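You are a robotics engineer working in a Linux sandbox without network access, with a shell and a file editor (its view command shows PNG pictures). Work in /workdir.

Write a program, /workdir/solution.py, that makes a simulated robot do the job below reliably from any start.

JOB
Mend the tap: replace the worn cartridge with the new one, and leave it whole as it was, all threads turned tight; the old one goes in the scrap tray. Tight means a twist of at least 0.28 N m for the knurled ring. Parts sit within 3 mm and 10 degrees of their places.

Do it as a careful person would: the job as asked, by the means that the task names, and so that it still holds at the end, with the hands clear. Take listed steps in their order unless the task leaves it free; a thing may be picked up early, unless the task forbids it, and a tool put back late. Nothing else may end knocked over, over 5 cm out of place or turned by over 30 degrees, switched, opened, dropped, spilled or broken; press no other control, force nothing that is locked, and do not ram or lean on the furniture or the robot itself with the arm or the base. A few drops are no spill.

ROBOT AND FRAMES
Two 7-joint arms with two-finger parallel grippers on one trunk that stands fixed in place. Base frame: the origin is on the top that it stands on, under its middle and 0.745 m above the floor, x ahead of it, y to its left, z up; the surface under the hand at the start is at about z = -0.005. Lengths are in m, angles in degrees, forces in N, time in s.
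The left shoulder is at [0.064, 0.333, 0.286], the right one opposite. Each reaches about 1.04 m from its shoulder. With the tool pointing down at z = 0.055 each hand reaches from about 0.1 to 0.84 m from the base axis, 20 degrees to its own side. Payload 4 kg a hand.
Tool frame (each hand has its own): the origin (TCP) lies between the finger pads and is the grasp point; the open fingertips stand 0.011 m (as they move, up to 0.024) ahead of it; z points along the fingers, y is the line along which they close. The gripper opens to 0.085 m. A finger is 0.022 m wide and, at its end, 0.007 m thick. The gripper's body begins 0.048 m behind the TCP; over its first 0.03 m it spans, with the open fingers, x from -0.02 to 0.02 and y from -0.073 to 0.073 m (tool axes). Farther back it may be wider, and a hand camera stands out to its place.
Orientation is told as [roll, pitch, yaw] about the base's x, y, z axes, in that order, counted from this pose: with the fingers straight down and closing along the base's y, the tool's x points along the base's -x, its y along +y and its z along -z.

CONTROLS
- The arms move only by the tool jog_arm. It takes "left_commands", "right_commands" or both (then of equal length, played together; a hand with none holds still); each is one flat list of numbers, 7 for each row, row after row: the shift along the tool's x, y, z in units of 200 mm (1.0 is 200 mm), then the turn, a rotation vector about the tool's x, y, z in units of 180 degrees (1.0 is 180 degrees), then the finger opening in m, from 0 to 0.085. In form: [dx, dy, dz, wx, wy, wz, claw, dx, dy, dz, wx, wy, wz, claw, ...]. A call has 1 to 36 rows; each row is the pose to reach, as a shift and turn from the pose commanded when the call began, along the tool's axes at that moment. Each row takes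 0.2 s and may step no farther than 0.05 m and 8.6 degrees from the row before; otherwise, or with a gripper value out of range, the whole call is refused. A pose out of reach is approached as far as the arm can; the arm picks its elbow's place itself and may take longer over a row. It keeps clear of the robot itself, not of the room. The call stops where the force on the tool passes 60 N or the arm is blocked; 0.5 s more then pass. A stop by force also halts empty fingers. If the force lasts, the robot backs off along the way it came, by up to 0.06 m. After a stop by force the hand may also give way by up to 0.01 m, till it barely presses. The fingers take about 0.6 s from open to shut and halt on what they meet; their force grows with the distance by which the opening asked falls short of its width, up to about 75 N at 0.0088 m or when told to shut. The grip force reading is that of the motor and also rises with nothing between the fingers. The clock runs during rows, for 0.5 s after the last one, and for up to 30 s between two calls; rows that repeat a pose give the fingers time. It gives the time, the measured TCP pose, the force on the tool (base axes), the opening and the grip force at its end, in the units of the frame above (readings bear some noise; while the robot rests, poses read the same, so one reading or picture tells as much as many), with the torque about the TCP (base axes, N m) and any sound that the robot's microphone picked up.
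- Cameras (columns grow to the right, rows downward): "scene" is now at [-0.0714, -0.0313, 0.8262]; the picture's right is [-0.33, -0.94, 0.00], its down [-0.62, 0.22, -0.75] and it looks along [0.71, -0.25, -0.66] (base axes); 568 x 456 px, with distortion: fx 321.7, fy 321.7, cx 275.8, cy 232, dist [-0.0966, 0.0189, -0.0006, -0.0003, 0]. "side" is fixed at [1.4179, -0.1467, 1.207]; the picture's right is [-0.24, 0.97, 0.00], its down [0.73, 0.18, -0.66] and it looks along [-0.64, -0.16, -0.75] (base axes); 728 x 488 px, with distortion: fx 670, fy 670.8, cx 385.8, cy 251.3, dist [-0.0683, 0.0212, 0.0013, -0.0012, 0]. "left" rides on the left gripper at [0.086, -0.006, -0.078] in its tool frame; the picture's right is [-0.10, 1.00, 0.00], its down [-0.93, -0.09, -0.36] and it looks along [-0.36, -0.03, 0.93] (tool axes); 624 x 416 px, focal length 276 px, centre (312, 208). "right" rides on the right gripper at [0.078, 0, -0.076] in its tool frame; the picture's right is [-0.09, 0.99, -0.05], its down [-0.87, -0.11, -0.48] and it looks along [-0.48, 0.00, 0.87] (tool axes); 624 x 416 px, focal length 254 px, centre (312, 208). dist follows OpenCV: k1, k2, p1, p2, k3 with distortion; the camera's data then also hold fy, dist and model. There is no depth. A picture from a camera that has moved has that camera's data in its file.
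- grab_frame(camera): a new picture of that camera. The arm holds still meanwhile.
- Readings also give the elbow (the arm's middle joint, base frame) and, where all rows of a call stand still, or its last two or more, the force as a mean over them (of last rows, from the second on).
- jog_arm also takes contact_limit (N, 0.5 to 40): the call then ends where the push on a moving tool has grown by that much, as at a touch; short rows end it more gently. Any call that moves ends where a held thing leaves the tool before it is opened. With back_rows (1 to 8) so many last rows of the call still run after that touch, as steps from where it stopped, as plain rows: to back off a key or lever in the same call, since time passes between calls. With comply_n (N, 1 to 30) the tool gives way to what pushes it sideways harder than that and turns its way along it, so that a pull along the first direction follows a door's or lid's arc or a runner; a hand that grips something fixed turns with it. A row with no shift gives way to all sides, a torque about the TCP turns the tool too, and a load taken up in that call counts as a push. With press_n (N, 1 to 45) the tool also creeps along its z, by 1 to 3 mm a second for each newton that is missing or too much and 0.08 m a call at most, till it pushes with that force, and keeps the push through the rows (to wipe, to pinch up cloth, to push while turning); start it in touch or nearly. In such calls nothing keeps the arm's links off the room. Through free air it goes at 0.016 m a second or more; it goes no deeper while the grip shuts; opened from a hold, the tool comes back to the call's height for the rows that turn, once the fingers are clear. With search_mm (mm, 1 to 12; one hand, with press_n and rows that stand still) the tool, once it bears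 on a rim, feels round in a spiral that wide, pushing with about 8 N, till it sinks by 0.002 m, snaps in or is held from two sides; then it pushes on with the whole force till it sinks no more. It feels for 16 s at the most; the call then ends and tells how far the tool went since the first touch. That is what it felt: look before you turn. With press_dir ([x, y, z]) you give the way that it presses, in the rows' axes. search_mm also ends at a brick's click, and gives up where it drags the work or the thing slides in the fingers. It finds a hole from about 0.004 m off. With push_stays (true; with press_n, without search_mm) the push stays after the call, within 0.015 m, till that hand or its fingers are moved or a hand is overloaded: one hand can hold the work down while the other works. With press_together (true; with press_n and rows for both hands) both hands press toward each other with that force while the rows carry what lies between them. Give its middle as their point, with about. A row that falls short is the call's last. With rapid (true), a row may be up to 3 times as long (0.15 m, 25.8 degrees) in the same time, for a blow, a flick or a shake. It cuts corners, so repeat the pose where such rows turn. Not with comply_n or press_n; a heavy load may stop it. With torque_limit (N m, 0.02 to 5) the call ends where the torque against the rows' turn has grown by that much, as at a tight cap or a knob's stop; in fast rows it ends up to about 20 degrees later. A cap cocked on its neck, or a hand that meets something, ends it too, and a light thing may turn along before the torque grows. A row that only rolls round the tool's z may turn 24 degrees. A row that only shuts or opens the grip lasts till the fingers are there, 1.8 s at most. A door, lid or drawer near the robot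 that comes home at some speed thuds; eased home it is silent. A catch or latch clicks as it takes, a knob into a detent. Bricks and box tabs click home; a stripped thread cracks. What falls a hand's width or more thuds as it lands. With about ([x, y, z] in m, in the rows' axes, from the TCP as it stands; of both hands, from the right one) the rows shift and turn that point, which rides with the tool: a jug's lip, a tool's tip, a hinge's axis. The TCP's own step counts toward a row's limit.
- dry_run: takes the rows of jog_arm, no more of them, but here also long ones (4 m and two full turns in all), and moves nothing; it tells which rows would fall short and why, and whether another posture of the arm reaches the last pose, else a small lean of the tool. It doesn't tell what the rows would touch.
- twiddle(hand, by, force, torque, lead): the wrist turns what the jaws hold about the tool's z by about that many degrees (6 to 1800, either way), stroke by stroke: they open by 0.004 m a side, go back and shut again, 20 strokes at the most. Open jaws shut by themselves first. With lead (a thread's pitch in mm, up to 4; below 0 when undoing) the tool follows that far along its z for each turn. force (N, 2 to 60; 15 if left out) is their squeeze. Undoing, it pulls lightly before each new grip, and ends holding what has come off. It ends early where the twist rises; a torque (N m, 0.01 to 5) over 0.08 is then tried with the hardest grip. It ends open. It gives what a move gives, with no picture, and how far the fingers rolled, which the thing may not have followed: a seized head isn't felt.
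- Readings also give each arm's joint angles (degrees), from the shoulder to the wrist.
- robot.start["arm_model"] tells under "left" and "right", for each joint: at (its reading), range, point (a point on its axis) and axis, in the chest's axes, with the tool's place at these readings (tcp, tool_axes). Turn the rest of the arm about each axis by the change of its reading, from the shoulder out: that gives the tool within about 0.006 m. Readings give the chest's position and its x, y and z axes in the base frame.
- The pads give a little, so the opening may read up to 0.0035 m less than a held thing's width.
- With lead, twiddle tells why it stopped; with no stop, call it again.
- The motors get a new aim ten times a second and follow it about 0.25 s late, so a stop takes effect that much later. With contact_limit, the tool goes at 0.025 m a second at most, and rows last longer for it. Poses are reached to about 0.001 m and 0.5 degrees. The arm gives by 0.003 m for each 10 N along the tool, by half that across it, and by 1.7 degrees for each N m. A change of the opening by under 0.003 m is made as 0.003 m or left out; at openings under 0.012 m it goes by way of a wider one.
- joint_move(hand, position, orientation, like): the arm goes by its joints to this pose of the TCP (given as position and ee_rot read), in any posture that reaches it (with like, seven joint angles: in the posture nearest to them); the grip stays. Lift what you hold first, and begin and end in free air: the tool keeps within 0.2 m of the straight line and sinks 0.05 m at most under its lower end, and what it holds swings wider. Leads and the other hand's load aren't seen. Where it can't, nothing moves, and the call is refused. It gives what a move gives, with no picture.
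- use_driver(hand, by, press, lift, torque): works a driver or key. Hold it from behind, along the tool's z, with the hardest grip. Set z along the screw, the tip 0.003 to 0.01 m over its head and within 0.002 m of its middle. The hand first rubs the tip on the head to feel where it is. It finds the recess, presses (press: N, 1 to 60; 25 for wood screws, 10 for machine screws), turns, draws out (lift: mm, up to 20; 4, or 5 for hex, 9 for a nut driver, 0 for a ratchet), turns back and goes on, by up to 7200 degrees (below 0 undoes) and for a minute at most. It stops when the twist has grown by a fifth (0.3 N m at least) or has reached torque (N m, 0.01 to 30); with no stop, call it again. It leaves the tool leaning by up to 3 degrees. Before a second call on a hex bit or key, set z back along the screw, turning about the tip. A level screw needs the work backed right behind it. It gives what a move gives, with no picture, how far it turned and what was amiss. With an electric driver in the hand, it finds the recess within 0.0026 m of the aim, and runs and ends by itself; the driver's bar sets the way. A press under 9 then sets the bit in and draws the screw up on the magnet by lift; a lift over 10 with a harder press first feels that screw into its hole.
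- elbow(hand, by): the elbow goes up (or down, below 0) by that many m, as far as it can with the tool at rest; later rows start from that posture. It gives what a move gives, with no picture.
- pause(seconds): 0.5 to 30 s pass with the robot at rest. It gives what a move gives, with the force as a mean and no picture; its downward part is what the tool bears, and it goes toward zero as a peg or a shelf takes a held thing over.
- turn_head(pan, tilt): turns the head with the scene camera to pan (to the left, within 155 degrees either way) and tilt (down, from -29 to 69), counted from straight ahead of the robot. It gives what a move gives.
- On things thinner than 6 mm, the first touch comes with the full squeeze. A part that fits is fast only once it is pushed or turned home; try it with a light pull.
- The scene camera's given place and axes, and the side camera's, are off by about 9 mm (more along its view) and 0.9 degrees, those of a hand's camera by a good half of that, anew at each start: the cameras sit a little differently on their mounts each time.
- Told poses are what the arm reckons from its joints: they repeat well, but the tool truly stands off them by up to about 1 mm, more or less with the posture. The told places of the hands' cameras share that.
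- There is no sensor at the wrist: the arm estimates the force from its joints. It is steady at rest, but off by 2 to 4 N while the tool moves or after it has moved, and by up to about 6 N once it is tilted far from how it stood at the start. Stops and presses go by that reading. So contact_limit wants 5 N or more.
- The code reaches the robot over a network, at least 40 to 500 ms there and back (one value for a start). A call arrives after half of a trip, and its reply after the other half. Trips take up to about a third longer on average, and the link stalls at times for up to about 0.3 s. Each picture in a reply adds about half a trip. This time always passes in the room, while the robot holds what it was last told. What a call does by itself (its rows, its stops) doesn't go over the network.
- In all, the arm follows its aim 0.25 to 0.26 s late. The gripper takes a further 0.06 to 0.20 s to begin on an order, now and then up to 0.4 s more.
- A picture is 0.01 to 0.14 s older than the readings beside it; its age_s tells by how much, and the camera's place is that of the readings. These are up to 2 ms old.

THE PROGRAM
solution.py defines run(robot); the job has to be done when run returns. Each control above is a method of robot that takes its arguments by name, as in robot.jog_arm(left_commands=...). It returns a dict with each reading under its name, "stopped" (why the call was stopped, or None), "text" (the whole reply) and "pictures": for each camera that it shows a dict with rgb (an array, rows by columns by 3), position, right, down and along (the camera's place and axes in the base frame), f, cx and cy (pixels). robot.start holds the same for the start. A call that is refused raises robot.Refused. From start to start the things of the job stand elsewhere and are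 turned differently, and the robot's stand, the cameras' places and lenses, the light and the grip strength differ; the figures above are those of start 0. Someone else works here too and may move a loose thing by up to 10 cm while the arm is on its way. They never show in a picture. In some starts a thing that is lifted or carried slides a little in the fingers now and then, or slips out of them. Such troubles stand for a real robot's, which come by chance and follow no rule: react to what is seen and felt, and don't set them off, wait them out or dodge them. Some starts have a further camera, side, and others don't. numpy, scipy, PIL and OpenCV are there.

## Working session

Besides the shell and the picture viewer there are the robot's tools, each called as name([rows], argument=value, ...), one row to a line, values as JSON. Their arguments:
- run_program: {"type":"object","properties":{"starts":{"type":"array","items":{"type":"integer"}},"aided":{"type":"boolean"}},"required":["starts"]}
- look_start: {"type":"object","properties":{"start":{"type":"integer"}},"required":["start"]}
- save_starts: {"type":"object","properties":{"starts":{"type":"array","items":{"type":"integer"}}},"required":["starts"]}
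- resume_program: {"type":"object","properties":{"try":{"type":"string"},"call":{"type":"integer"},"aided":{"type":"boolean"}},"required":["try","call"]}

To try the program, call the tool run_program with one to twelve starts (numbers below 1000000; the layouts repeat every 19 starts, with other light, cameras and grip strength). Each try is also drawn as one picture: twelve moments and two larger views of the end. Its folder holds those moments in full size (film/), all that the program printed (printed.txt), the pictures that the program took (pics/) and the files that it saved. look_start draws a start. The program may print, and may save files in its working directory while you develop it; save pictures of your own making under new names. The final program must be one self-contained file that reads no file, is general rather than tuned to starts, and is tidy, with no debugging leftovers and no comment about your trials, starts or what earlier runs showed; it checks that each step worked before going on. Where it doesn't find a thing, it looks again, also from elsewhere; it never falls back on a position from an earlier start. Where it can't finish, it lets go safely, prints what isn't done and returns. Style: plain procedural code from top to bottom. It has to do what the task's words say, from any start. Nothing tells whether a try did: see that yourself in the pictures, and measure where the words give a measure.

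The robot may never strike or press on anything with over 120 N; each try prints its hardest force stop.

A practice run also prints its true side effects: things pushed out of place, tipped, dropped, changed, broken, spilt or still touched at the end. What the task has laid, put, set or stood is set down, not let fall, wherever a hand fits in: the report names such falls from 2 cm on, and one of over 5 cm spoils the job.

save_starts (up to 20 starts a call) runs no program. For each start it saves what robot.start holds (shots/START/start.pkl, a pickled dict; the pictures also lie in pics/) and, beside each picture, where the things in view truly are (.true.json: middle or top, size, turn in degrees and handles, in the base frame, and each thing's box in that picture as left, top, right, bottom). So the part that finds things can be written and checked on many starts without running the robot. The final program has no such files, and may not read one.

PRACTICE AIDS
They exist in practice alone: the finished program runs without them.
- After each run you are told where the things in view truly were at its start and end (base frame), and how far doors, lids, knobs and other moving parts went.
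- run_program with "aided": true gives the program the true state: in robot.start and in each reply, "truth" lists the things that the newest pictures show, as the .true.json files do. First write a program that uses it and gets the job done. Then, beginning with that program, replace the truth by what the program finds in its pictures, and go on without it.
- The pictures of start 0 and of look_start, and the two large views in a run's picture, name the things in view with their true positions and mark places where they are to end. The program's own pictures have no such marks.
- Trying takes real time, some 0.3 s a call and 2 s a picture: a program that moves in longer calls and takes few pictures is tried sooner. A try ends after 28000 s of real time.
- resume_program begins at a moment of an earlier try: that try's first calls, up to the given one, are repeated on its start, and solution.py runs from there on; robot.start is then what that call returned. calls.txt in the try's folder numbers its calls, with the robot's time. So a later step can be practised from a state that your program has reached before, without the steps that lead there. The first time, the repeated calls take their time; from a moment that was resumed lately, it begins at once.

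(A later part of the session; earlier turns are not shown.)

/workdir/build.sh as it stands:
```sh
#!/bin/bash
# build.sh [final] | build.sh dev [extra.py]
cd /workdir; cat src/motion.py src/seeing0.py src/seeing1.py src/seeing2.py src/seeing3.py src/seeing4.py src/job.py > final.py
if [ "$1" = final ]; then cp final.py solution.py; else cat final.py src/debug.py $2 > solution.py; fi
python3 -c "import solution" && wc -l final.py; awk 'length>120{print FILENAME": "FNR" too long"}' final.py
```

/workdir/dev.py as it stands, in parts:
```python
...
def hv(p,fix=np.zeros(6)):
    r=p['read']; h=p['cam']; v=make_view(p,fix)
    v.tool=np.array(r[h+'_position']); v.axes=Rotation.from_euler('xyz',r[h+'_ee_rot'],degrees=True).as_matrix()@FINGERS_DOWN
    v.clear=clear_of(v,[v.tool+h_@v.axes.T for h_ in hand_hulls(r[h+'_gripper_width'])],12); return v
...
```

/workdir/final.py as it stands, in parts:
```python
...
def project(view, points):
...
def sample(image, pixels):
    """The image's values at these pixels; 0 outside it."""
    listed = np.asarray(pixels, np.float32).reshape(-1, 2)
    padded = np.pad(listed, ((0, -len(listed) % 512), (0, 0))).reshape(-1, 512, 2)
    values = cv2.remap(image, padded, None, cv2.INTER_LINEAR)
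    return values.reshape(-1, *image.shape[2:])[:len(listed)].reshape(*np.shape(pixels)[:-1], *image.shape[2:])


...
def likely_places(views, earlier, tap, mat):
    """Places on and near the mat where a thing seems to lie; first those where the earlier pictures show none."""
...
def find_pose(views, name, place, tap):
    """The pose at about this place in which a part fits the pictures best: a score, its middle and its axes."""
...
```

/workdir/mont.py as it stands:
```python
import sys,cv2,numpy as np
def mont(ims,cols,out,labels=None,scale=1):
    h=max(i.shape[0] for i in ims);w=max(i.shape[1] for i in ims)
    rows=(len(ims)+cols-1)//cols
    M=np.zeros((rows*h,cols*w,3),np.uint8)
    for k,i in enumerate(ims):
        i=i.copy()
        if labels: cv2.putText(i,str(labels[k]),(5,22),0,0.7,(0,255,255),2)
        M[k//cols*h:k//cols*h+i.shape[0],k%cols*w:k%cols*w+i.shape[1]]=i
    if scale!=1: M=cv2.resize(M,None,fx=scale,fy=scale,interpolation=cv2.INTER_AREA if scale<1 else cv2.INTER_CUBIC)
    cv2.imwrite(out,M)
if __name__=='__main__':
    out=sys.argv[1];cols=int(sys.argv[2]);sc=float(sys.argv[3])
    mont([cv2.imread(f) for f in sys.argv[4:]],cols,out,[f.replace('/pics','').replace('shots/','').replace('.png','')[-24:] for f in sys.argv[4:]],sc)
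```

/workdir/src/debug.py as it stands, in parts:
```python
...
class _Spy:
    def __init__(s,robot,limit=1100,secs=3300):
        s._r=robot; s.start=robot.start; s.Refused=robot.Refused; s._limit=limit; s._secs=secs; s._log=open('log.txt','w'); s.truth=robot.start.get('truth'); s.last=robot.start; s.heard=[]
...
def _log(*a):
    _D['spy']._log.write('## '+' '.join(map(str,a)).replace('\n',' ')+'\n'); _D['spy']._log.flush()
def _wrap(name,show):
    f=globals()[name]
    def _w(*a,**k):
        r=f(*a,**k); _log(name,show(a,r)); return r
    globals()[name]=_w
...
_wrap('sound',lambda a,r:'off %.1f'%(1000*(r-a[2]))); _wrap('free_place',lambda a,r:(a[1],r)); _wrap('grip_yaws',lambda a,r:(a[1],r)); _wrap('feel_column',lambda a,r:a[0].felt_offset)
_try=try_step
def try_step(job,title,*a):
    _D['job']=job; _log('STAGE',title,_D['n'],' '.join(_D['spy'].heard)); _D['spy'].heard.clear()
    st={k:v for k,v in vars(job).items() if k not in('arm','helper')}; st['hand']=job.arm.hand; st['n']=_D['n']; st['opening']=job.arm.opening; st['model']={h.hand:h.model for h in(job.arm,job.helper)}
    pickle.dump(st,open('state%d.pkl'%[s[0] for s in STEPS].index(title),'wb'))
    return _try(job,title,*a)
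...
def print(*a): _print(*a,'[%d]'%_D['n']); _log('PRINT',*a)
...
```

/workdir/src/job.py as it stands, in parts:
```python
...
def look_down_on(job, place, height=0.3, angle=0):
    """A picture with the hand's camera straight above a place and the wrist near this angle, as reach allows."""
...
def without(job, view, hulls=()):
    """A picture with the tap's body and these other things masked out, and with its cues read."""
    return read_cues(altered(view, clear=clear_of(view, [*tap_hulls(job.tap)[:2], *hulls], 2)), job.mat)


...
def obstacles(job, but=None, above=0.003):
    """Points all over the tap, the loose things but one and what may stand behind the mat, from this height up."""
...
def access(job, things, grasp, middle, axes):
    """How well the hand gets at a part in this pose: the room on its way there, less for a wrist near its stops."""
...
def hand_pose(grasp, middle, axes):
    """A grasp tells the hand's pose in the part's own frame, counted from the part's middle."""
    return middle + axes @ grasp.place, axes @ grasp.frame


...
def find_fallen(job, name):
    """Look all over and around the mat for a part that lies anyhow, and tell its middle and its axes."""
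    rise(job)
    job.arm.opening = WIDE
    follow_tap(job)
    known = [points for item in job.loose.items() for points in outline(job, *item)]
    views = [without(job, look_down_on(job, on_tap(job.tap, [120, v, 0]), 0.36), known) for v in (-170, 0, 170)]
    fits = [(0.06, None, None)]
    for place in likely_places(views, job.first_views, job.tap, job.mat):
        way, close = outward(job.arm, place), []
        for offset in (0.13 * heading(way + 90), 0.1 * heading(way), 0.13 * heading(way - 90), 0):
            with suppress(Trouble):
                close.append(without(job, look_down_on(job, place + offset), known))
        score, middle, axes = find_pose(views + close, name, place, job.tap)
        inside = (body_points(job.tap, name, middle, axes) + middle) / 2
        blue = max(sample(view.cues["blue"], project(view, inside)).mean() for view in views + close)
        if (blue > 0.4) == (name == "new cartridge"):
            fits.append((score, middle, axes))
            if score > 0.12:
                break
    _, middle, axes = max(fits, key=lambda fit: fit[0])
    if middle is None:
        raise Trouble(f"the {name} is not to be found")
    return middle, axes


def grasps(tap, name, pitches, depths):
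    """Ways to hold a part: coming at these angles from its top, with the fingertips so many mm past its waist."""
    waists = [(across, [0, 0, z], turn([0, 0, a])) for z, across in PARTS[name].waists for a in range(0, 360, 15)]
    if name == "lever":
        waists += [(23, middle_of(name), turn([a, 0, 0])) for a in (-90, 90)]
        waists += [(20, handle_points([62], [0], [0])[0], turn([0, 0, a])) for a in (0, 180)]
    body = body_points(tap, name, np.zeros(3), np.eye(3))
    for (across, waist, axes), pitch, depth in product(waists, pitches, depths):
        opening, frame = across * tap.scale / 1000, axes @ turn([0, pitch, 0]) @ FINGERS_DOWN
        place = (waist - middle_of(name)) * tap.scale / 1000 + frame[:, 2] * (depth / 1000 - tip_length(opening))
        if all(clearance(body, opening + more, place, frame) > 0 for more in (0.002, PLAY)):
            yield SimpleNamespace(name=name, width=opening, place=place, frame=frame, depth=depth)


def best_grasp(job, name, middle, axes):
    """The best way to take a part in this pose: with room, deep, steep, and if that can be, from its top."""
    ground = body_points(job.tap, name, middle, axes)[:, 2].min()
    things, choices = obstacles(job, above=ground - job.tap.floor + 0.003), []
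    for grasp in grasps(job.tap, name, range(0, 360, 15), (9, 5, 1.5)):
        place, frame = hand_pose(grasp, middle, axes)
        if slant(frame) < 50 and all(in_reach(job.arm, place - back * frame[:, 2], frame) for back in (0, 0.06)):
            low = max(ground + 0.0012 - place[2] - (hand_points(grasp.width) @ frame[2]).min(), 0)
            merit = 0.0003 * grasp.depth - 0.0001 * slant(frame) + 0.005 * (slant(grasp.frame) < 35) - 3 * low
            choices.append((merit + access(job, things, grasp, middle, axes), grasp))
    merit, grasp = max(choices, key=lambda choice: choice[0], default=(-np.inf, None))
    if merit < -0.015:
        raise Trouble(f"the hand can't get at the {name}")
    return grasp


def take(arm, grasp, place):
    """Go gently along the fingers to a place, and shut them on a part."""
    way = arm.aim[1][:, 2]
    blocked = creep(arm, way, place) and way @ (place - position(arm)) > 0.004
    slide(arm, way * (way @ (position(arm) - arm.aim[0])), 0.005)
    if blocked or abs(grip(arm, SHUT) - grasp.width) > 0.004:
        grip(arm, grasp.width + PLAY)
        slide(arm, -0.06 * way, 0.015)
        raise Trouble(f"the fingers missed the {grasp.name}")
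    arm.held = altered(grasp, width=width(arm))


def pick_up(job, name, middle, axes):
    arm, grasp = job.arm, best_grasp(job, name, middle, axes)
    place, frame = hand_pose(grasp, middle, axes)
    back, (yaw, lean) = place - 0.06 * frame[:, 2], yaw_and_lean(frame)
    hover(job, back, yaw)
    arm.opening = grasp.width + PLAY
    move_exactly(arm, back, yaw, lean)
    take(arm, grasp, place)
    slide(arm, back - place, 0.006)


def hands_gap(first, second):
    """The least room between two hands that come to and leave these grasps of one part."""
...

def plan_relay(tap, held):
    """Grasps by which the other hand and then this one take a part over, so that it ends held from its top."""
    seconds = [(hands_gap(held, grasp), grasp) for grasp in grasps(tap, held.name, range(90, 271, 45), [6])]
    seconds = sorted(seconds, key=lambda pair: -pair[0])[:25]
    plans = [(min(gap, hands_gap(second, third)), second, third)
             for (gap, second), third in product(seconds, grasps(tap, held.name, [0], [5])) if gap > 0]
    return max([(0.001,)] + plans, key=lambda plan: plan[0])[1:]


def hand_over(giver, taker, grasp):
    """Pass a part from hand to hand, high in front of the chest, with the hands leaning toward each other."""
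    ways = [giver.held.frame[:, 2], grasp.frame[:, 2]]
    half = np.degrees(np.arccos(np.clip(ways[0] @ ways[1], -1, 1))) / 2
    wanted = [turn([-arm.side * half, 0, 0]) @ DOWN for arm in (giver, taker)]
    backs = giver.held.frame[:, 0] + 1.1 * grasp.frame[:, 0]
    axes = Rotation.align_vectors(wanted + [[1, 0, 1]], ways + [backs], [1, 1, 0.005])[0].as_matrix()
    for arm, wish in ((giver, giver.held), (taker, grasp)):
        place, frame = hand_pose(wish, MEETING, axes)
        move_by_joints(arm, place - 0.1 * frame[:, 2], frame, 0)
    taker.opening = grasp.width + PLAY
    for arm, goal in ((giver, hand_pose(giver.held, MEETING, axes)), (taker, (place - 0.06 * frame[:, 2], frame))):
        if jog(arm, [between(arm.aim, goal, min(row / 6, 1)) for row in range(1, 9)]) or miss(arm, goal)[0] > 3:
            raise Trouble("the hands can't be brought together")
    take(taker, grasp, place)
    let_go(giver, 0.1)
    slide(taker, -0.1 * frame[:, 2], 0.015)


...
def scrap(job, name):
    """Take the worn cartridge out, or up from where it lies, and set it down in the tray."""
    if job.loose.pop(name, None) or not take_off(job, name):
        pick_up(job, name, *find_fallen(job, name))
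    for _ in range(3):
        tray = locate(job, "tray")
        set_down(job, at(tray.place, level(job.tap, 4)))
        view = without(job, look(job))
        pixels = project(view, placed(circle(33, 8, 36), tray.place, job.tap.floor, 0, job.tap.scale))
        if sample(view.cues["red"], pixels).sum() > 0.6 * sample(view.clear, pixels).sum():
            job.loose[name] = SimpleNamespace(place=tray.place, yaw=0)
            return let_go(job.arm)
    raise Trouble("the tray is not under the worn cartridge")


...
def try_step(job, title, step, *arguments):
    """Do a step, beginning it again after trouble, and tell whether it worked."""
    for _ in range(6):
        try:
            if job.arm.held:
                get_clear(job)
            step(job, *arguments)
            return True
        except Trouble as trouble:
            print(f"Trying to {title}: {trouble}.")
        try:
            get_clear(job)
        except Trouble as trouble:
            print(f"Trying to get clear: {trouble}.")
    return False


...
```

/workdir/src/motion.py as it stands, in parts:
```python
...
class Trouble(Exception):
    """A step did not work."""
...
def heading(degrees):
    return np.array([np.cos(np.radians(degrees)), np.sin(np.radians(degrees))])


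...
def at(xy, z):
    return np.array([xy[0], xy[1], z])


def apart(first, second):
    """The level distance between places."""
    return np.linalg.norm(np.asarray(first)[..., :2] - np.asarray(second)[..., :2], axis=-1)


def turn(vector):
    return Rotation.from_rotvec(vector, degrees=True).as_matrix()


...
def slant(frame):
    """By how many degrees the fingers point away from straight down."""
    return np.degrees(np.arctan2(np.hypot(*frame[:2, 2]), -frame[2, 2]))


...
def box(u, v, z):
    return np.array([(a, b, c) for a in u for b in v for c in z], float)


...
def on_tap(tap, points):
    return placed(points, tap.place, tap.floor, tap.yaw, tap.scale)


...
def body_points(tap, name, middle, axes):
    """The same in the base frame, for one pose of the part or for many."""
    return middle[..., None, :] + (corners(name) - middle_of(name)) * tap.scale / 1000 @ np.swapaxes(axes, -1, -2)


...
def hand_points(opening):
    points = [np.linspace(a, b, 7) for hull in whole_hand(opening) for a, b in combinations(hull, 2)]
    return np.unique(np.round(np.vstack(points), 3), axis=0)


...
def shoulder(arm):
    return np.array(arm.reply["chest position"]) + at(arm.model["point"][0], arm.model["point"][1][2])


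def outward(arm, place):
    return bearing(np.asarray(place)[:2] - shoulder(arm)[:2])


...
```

```bash
cd /workdir && cat > t20.py <<'E'
from dev import *
exec(compile(open('src/job.py').read(),'src/job.py','exec'))
from multiprocessing import Pool
cv2.setNumThreads(1)
C=pickle.load(open('tmp/drops.pkl','rb')); PO=pickle.load(open('tmp/poses.pkl','rb'))
def mkjob(run,k=1):
    st=pickle.load(open(run+'/state%d.pkl'%k,'rb')); job=SimpleNamespace(**st)
    A=[SimpleNamespace(hand=h,model=st['model'][h],side=1 if h=='left' else -1,reply={'chest position':[0,0,0.2857]},held=None) for h in('left','right')]
    job.arm,job.helper=A if st['hand']=='left' else A[::-1]; return job
def one(i):
    c=C[i]; n=c['name']; job=mkjob(c['run']); s=c['fine'][0]['state']; job.tap=tap=s['tap']; job.loose.pop(n,None)
    t=c['T']['mixer tap']; tap.yaw=t['yaw']-90; tap.place=np.array(t['centre'][:2])-0.0352*tap.scale*heading(tap.yaw)
    m,f=PO[i]; t0=time.time(); l=(m-at(tap.place,tap.floor))@turn([0,0,tap.yaw])*1000
    V=[without(job,hv(p,s['fix'])) for p in c['coarse']+c['fine']]; inside=(body_points(tap,n,m,f)+m)/2
    o='%2d %-5s t%3d %-17s r%.2f blue %.1f'%(i,n[:5],c['t']['tilt'],l.round().astype(int),apart(m,shoulder(job.arm)),max(sample(v.cues['blue'],project(v,inside)).mean() for v in V))
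    try: g=best_grasp(job,n,m,f)
    except Trouble as e: return o+' '+str(e)
    p,fr=hand_pose(g,m,f); ground=body_points(tap,n,m,f)[:,2].min()
    o+=' | w%2.0f d%.0f lean%3.0f phi%4.0f acc%5.1f low%5.1f %.0fs'%(g.width*1000,g.depth,slant(fr),slant(g.frame),1000*access(job,obstacles(job,above=ground-tap.floor+0.003),g,m,f),1000*(p[2]+(hand_points(g.width)@fr[2]).min()-ground),time.time()-t0); t0=time.time()
    if slant(g.frame)>35:
        r=plan_relay(tap,g)
        o+=' | '+(' '.join('w%.0f phi%.0f th%.0f gap%.0f;'%(b.width*1000,slant(b.frame),np.degrees(np.arccos(a.frame[:,2]@b.frame[:,2]*0.99999)),1000*hands_gap(a,b)) for a,b in((g,r[0]),r)) if r else 'NO RELAY')+' %.0fs'%(time.time()-t0)
    return o
if __name__=='__main__':
    I=[int(a) for a in sys.argv[1:]] or list(PO)
    print('\n'.join(Pool(2).map(one,I,1)))
E
OMP_NUM_THREADS=1 OPENBLAS_NUM_THREADS=1 timeout 560 python3 t20.py
```

```text
 1 dome  t  0 [-44 -72  38]     r0.54 blue 0.0 | w45 d5 lean  0 phi   0 acc  9.8 low  2.4 1s
 6 dome  t180 [ 91 -43  40]     r0.38 blue 0.0 | w47 d5 lean 15 phi 165 acc  8.6 low  3.9 1s | w47 phi90 th86 gap2; w47 phi0 th90 gap6; 0s
11 dome  t180 [-33 -44  39]     r0.44 blue 0.0 | w48 d5 lean 30 phi 150 acc  8.8 low  2.7 1s | NO RELAY 0s
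16 dome  t180 [   9 -175   11]  r0.50 blue 0.0 | w45 d9 lean  0 phi 180 acc 10.0 low  2.4 1s | w45 phi90 th90 gap5; w45 phi0 th90 gap6; 0s
21 dome  t  0 [  28 -141    8]  r0.43 blue 0.0 | w46 d5 lean  0 phi   0 acc  9.1 low  2.4 1s
28 dome  t180 [  -8 -122   10]  r0.32 blue 0.0 | w45 d9 lean  0 phi 180 acc  7.7 low  2.4 1s | w45 phi90 th90 gap6; w45 phi0 th90 gap6; 0s
31 dome  t180 [   4 -236    9]  r0.36 blue 0.0 | w45 d9 lean  0 phi 180 acc  9.9 low  2.4 1s | w45 phi90 th90 gap6; w45 phi0 th90 gap6; 0s
34 dome  t 90 [ 40 -29  35]     r0.42 blue 0.0 | w45 d9 lean 33 phi  60 acc -8.0 low  1.7 1s | w45 phi180 th120 gap8; w45 phi0 th180 gap10; 0s
38 dome  t 61 [  69 -109   36]  r0.51 blue 0.0 | w49 d2 lean 36 phi  30 acc  6.0 low 12.6 1s
42 dome  t 36 [   1 -142   23]  r0.45 blue 0.0 | w47 d9 lean  6 phi  30 acc  8.1 low  9.6 1s
46 dome  t180 [  -2 -172   11]  r0.51 blue 0.0 | w45 d9 lean  0 phi 180 acc  9.9 low  2.4 1s | w45 phi90 th90 gap5; w45 phi0 th90 gap6; 0s
 0 lever t178 [-206 -282    6]  r0.70 blue 0.0 | w39 d2 lean 30 phi 150 acc  7.5 low  3.8 0s | w19 phi90 th90 gap10; w39 phi0 th90 gap10; 0s
 5 lever t  0 [  33 -383    6]  r0.26 blue 0.0 | w19 d9 lean  0 phi   0 acc  9.0 low 14.6 0s
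10 lever t  0 [  4 -77  41]     r0.46 blue 0.0 | w20 d9 lean  0 phi   0 acc  9.2 low 15.0 1s
15 lever t177 [  61 -180   12]  r0.53 blue 0.0 | w39 d9 lean  3 phi 180 acc  9.5 low  1.8 1s | w19 phi90 th90 gap10; w39 phi0 th90 gap10; 0s
20 lever t 88 [ 67  -8 102]     r0.54 blue 0.0 | w39 d2 lean 30 phi  90 acc  3.5 low 60.3 0s | w19 phi90 th120 gap10; w39 phi0 th90 gap10; 0s
25 lever t 90 [ 75 235  20]     r0.54 blue 0.0 | w23 d9 lean  8 phi  90 acc  8.1 low 12.0 1s | w20 phi90 th90 gap10; w42 phi0 th90 gap10; 0s
27 lever t177 [  73 -135   11]  r0.39 blue 0.0 | w38 d9 lean  3 phi 180 acc  9.0 low  1.6 1s | w19 phi90 th90 gap10; w38 phi0 th90 gap10; 0s
30 lever t177 [  31 -270   12]  r0.37 blue 0.0 | w38 d9 lean  3 phi 180 acc  9.4 low  1.6 1s | w19 phi90 th90 gap10; w38 phi0 th90 gap10; 0s
33 lever t177 [  3 -66  39]     r0.37 blue 0.0 | w38 d5 lean 14 phi 165 acc  8.0 low  3.2 1s | w19 phi90 th83 gap10; w38 phi0 th90 gap10; 0s
37 lever t  0 [  32 -148   11]  r0.51 blue 0.1 | w42 d5 lean 15 phi  15 acc  8.3 low  3.9 1s
41 lever t177 [  19 -172   12]  r0.45 blue 0.0 | w40 d9 lean  3 phi 180 acc  9.9 low  2.0 1s | w20 phi90 th90 gap10; w40 phi0 th90 gap10; 0s
45 lever t177 [ -39 -196   11]  r0.53 blue 0.0 | w39 d9 lean  3 phi 180 acc  9.1 low  1.7 1s | w19 phi90 th90 gap10; w39 phi0 th90 gap10; 0s
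 4 new c t 90 [121 165  17]     r0.46 blue 1.0 | w33 d9 lean  0 phi  90 acc  9.8 low  7.8 1s | w33 phi180 th90 gap2; w33 phi0 th180 gap5; 0s
 9 new c t 90 [159 360  10]     r0.73 blue 0.9 | w23 d9 lean 15 phi  90 acc  7.9 low  3.2 1s | w34 phi180 th90 gap9; w23 phi0 th180 gap10; 1s
14 new c t  0 [ 64 134  35]     r0.63 blue 0.8 | w24 d9 lean  0 phi   0 acc  9.8 low 34.8 1s
19 new c t  0 [122 167  36]     r0.37 blue 0.6 | w33 d9 lean  0 phi   0 acc 10.0 low  5.6 1s
24 new c t  0 [ -17 -144   34]  r0.39 blue 0.7 | w23 d9 lean  0 phi   0 acc  9.9 low 33.6 2s
32 new c t 90 [167 233  16]     r0.77 blue 0.9 | w33 d9 lean 15 phi 105 acc  9.4 low  4.1 1s | NO RELAY 0s
36 new c t 90 [ 64 198  15]     r0.59 blue 0.8 | w22 d9 lean  0 phi  90 acc  9.4 low  7.4 1s | w33 phi180 th90 gap8; w22 phi0 th180 gap10; 1s
40 new c t 90 [-162   69   10]  r0.22 blue 0.8 | w25 d5 lean 30 phi  90 acc -3.0 low  3.5 1s | w36 phi180 th90 gap10; w25 phi0 th180 gap10; 1s
49 new c t 90 [216 155  17]     r0.41 blue 1.0 | w33 d9 lean  0 phi  90 acc  8.2 low  7.7 1s | w33 phi180 th90 gap2; w33 phi0 th180 gap5; 0s
 2 ring  t 90 [ 36 -34  49]     r0.55 blue 0.0 | w38 d2 lean 33 phi  60 acc-10.5 low  5.4 0s | w38 phi180 th120 gap7; w38 phi0 th180 gap8; 0s
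 7 ring  t180 [56 47 38]        r0.42 blue 0.0 | w39 d2 lean 15 phi 165 acc  9.0 low  1.9 1s | NO RELAY 0s
12 ring  t  0 [  20 -121    9]  r0.45 blue 0.0 | w40 d9 lean  0 phi   0 acc  2.7 low  1.6 1s
17 ring  t 90 [  38 -112   20]  r0.47 blue 0.0 | w38 d2 lean 33 phi  75 acc  6.3 low  1.8 1s | w38 phi180 th105 gap7; w38 phi0 th180 gap8; 0s
22 ring  t180 [  0 -82  37]     r0.44 blue 0.0 | w38 d2 lean 15 phi 165 acc  9.6 low  1.9 1s | NO RELAY 0s
35 ring  t  0 [  27 -130    9]  r0.36 blue 0.0 | w37 d9 lean  0 phi   0 acc  8.1 low  1.2 1s
39 ring  t  0 [ -33 -148    9]  r0.47 blue 0.0 | w41 d9 lean  0 phi   0 acc  9.9 low  2.7 1s
43 ring  t  0 [  0 -82  37]     r0.49 blue 0.0 | w39 d5 lean 15 phi  15 acc  9.6 low  2.8 1s
47 ring  t 64 [  -7 -151   20]  r0.49 blue 0.0 | w38 d9 lean 35 phi  30 acc  9.3 low  2.1 1s
18 worn  t  0 [ -3 177  36]     r0.25 blue 0.0 | w23 d9 lean 15 phi  15 acc  9.7 low 30.4 1s
23 worn  t 90 [-150  -70   10]  r0.35 blue 0.0 | w34 d2 lean 29 phi  90 acc  0.8 low  3.4 1s | w34 phi180 th90 gap4; w34 phi0 th180 gap6; 1s
44 worn  t 90 [-198 -131   10]  r0.32 blue 0.0 | w24 d2 lean 45 phi  90 acc -3.9 low  1.9 1s | w34 phi180 th90 gap10; w24 phi0 th180 gap10; 1s
48 worn  t 90 [  68 -157   16]  r0.53 blue 0.0 | w23 d9 lean  0 phi  90 acc  9.8 low  7.5 1s | w33 phi180 th90 gap8; w23 phi0 th180 gap10; 1s
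```

```bash
cd /workdir && cat > ed.py <<'E'
class Ed:
    def __init__(s,f): s.f=f; s.s=open(f).read()
    def __enter__(s): return s
    def __exit__(s,t,*a):
        if t is None: open(s.f,'w').write(s.s)
    def sub(s,a,b):
        assert s.s.count(a)==1,(s.s.count(a),a); s.s=s.s.replace(a,b)
    def between(s,a,b,new):
        i=s.s.index(a); j=s.s.index(b,i); s.s=s.s[:i]+new+s.s[j:]
E
python3 - <<'E'
from ed import Ed
with Ed('src/job.py') as e:
    e.between('''    views = [without(job, look_down_on(job, on_tap(job.tap, [120, v, 0]), 0.36)''','''def grasps(''','''    angle = (0, -70, 70)[job.attempt % 3]
    views = [without(job, look_down_on(job, place, 0.36, angle), known)
             for place in on_tap(job.tap, box([110], (-180, 0, 180), [0]))]
    fits = [(0.05, None, None)]
    for rank, place in enumerate(likely_places(views, job.first_views, job.tap, job.mat)):
        way, close = outward(job.arm, place), []
        for offset in (0.13 * heading(way + 90), 0.1 * heading(way), 0.13 * heading(way - 90), 0):
            with suppress(Trouble):
                close.append(without(job, look_down_on(job, place + offset), known))
        score, middle, axes = find_pose(views + close, name, place, job.tap)
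        inside = (body_points(job.tap, name, middle, axes) + middle) / 2
        blue = max(sample(view.cues["blue"], project(view, inside)).mean() for view in views + close)
        if (blue > 0.35) == (name == "new cartridge"):
            if score > 0.19:
                return middle, axes
            fits.append((score * 0.9 ** rank, middle, axes))
    _, middle, axes = max(fits, key=lambda fit: fit[0])
    if middle is None:
        raise Trouble(f"the {name} is not to be found")
    return middle, axes


''')
    e.sub("    angle = (0, -70, 70)[job.attempt % 3]\n","    angle = (0, 0, -70, 70)[job.attempt % 4]\n")
    e.sub('''def best_grasp(job, name, middle, axes):
    """The best way to take a part in this pose: with room, deep, steep, and if that can be, from its top."""''','''def best_grasps(job, name, middle, axes):
    """The best ways to take a part in this pose, with their merits: roomy, deep, steep, and best from its top."""''')
    e.between("    merit, grasp = max(choices, key=lambda choice: choice[0], default","def take(",'''    choices = sorted((choice for choice in choices if choice[0] > -0.015), key=lambda choice: -choice[0])
    if not choices:
        raise Trouble(f"the hand can't get at the {name}")
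    return choices[:20]


''')
    e.sub('''def pick_up(job, name, middle, axes):
    arm, grasp = job.arm, best_grasp(job, name, middle, axes)
''','''def pick_up(job, grasp, middle, axes):
    arm = job.arm
''')
    e.between("def plan_relay","def hand_over",'''def plan_relay(tap, first):
    """Grasps by which the other hand and then this one take a part over so that it ends held from its top.

    They come after the room that the hands have in it. There are none where none are needed or none will do.
    """
    if slant(first.frame) < 35:
        return (0.01,)
    seconds = [(hands_gap(first, grasp), grasp) for grasp in grasps(tap, first.name, range(90, 271, 15), [6])]
    seconds = sorted(seconds, key=lambda pair: -pair[0])[:30]
    plans = [(min(gap, hands_gap(second, third)), second, third)
             for (gap, second), third in product(seconds, grasps(tap, first.name, [0], [5])) if gap > 0]
    return max([(-0.02,)] + [plan for plan in plans if plan[0] > 0.001], key=lambda plan: plan[0])


''')
    e.sub('''    pick_up(job, name, middle, axes)
    if slant(arm.held.frame) > 35 and (relay := plan_relay(job.tap, arm.held)):
''','''    plans = [(merit, grasp, *plan_relay(job.tap, grasp)) for merit, grasp in best_grasps(job, name, middle, axes)]
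    _, grasp, _, *relay = max(plans, key=lambda plan: plan[0] + min(plan[2], 0.006))
    pick_up(job, grasp, middle, axes)
    if relay:
''')
    e.sub('''        pick_up(job, name, *find_fallen(job, name))
''','''        lying = find_fallen(job, name)
        pick_up(job, best_grasps(job, name, *lying)[0][1], *lying)
''')
    e.sub("    for _ in range(6):\n        try:","    for job.attempt in range(6):\n        try:")
with Ed('t20.py') as e:
    e.sub("    try: g=best_grasp(job,n,m,f)\n","    try: _,g,_,*r=max([(merit, grasp, *plan_relay(job.tap, grasp)) for merit, grasp in best_grasps(job,n,m,f)],key=lambda plan: plan[0] + min(plan[2], 0.006))\n")
    e.sub("        r=plan_relay(tap,g)\n","")
E
OMP_NUM_THREADS=1 OPENBLAS_NUM_THREADS=1 timeout 560 python3 t20.py 6 11 16 15 25 33 4 32 7 22 17 49 | cut -c1-9,10-16,48-
```

```text
 6 dome  t180 [ | w47 d2 lean  0 phi 180 acc  6.7 low 10.0 4s | w47 phi90 th90 gap6; w47 phi0 th90 gap6; 0s
11 dome  t180 [-| w48 d2 lean 15 phi 165 acc  6.8 low  8.3 4s | w48 phi90 th86 gap4; w48 phi0 th90 gap7; 0s
16 dome  t180 [ | w45 d9 lean  0 phi 180 acc 10.0 low  2.4 5s | w45 phi90 th90 gap5; w45 phi0 th90 gap6; 0s
15 lever t177 [ | w39 d9 lean  3 phi 180 acc  9.5 low  1.8 4s | w19 phi90 th90 gap10; w39 phi0 th90 gap10; 0s
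25 lever t 90 [ | w23 d9 lean  8 phi  90 acc  8.1 low 12.0 14s | w20 phi90 th90 gap10; w42 phi0 th90 gap10; 0s
33 lever t177 [ | w38 d5 lean 14 phi 165 acc  8.0 low  3.2 3s | w19 phi90 th83 gap10; w38 phi0 th90 gap10; 0s
 4 new c t 90 [1| w23 d9 lean  0 phi  90 acc  9.8 low  7.6 23s | w33 phi180 th90 gap8; w23 phi0 th180 gap10; 0s
32 new c t 90 [1| w33 d9 lean 15 phi 105 acc  9.4 low  4.1 12s | NO RELAY 0s
 7 ring  t180 [5| w39 d2 lean  0 phi 180 acc  2.3 low  4.7 3s | w39 phi90 th90 gap4; w39 phi0 th90 gap3; 0s
22 ring  t180 [ | w38 d5 lean  0 phi 180 acc  6.2 low  1.2 4s | w38 phi90 th90 gap3; w38 phi0 th90 gap3; 0s
17 ring  t 90 [ | w38 d2 lean 33 phi  75 acc  6.3 low  1.8 7s | w38 phi180 th105 gap7; w38 phi0 th180 gap8; 0s
49 new c t 90 [2| w23 d9 lean  0 phi  90 acc  8.2 low  7.5 25s | w33 phi180 th90 gap8; w23 phi0 th180 gap10; 0s
```

```bash
cd /workdir && cat > e5.py <<'E'

import random
_ask=ask
def ask(arm,control,**kw):
    key=arm.hand+'_commands'
    if control=='jog_arm' and arm.held and arm is _D['job'].arm and len(kw)==1:
        rows=np.array(kw[key]).reshape(-1,7)
        rng=_D.setdefault('rng',random.Random(int(_D['job'].tap.scale*1e6)))
        fr=sys._getframe(1); names=[]
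        while fr: names.append(fr.f_code.co_name); fr=fr.f_back
        tag=(arm.held.name,'put_on' in names)
        if 'travel' in names and 'stand_up' not in names and np.hypot(*(arm.aim[1]@rows[-1,:3])[:2])*0.2>0.06 and tag not in _D.setdefault('tags',set()):
            _D['tags'].add(tag)
            if rng.random()<_P.get(tag,0):
                k=rng.randrange(max(len(rows)-2,1)); rows=np.vstack([rows]+[rows[-1]]*5); rows[k:k+3,6]=arm.held.width+0.006
                kw[key]=[float(x) for x in rows.ravel()]; _log('DROP',tag,k,len(rows))
    return _ask(arm,control,**kw)
_P={('lever',False):0.8,('dome',False):0.6,('ring',False):0.2,('worn cartridge',False):0.25,('new cartridge',True):0.25,('ring',True):0.15,('dome',True):0.2,('lever',True):0.25}
E
python3 - <<'E'
from ed import Ed
with Ed('src/debug.py') as e:
    e.sub("limit=1100,secs=3300","limit=1600,secs=5400")
    e.sub("_try=try_step\n","""_wrap('still_there',lambda a,r:(a[1],r)); _wrap('likely_places',lambda a,r:np.round(r,3).tolist()); _wrap('find_pose',lambda a,r:(a[1],round(r[0],2),r[1],r[2][:,2],r[2][:,0]))
_wrap('pick_up',lambda a,r:'w%.3f d%s phi%.0f'%(a[1].width,a[1].depth,slant(a[1].frame)))
_try=try_step
""")
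    e.sub("if k not in('arm','helper')}; st['hand']","if k not in('arm','helper')}; st['hand']")
E
./build.sh dev e5.py; df -h /workdir | tail -1; du -sh runs
```

```text
1781 final.py
/dev/vda        252G  4.2G   77G   6% /
2.4G	runs
```

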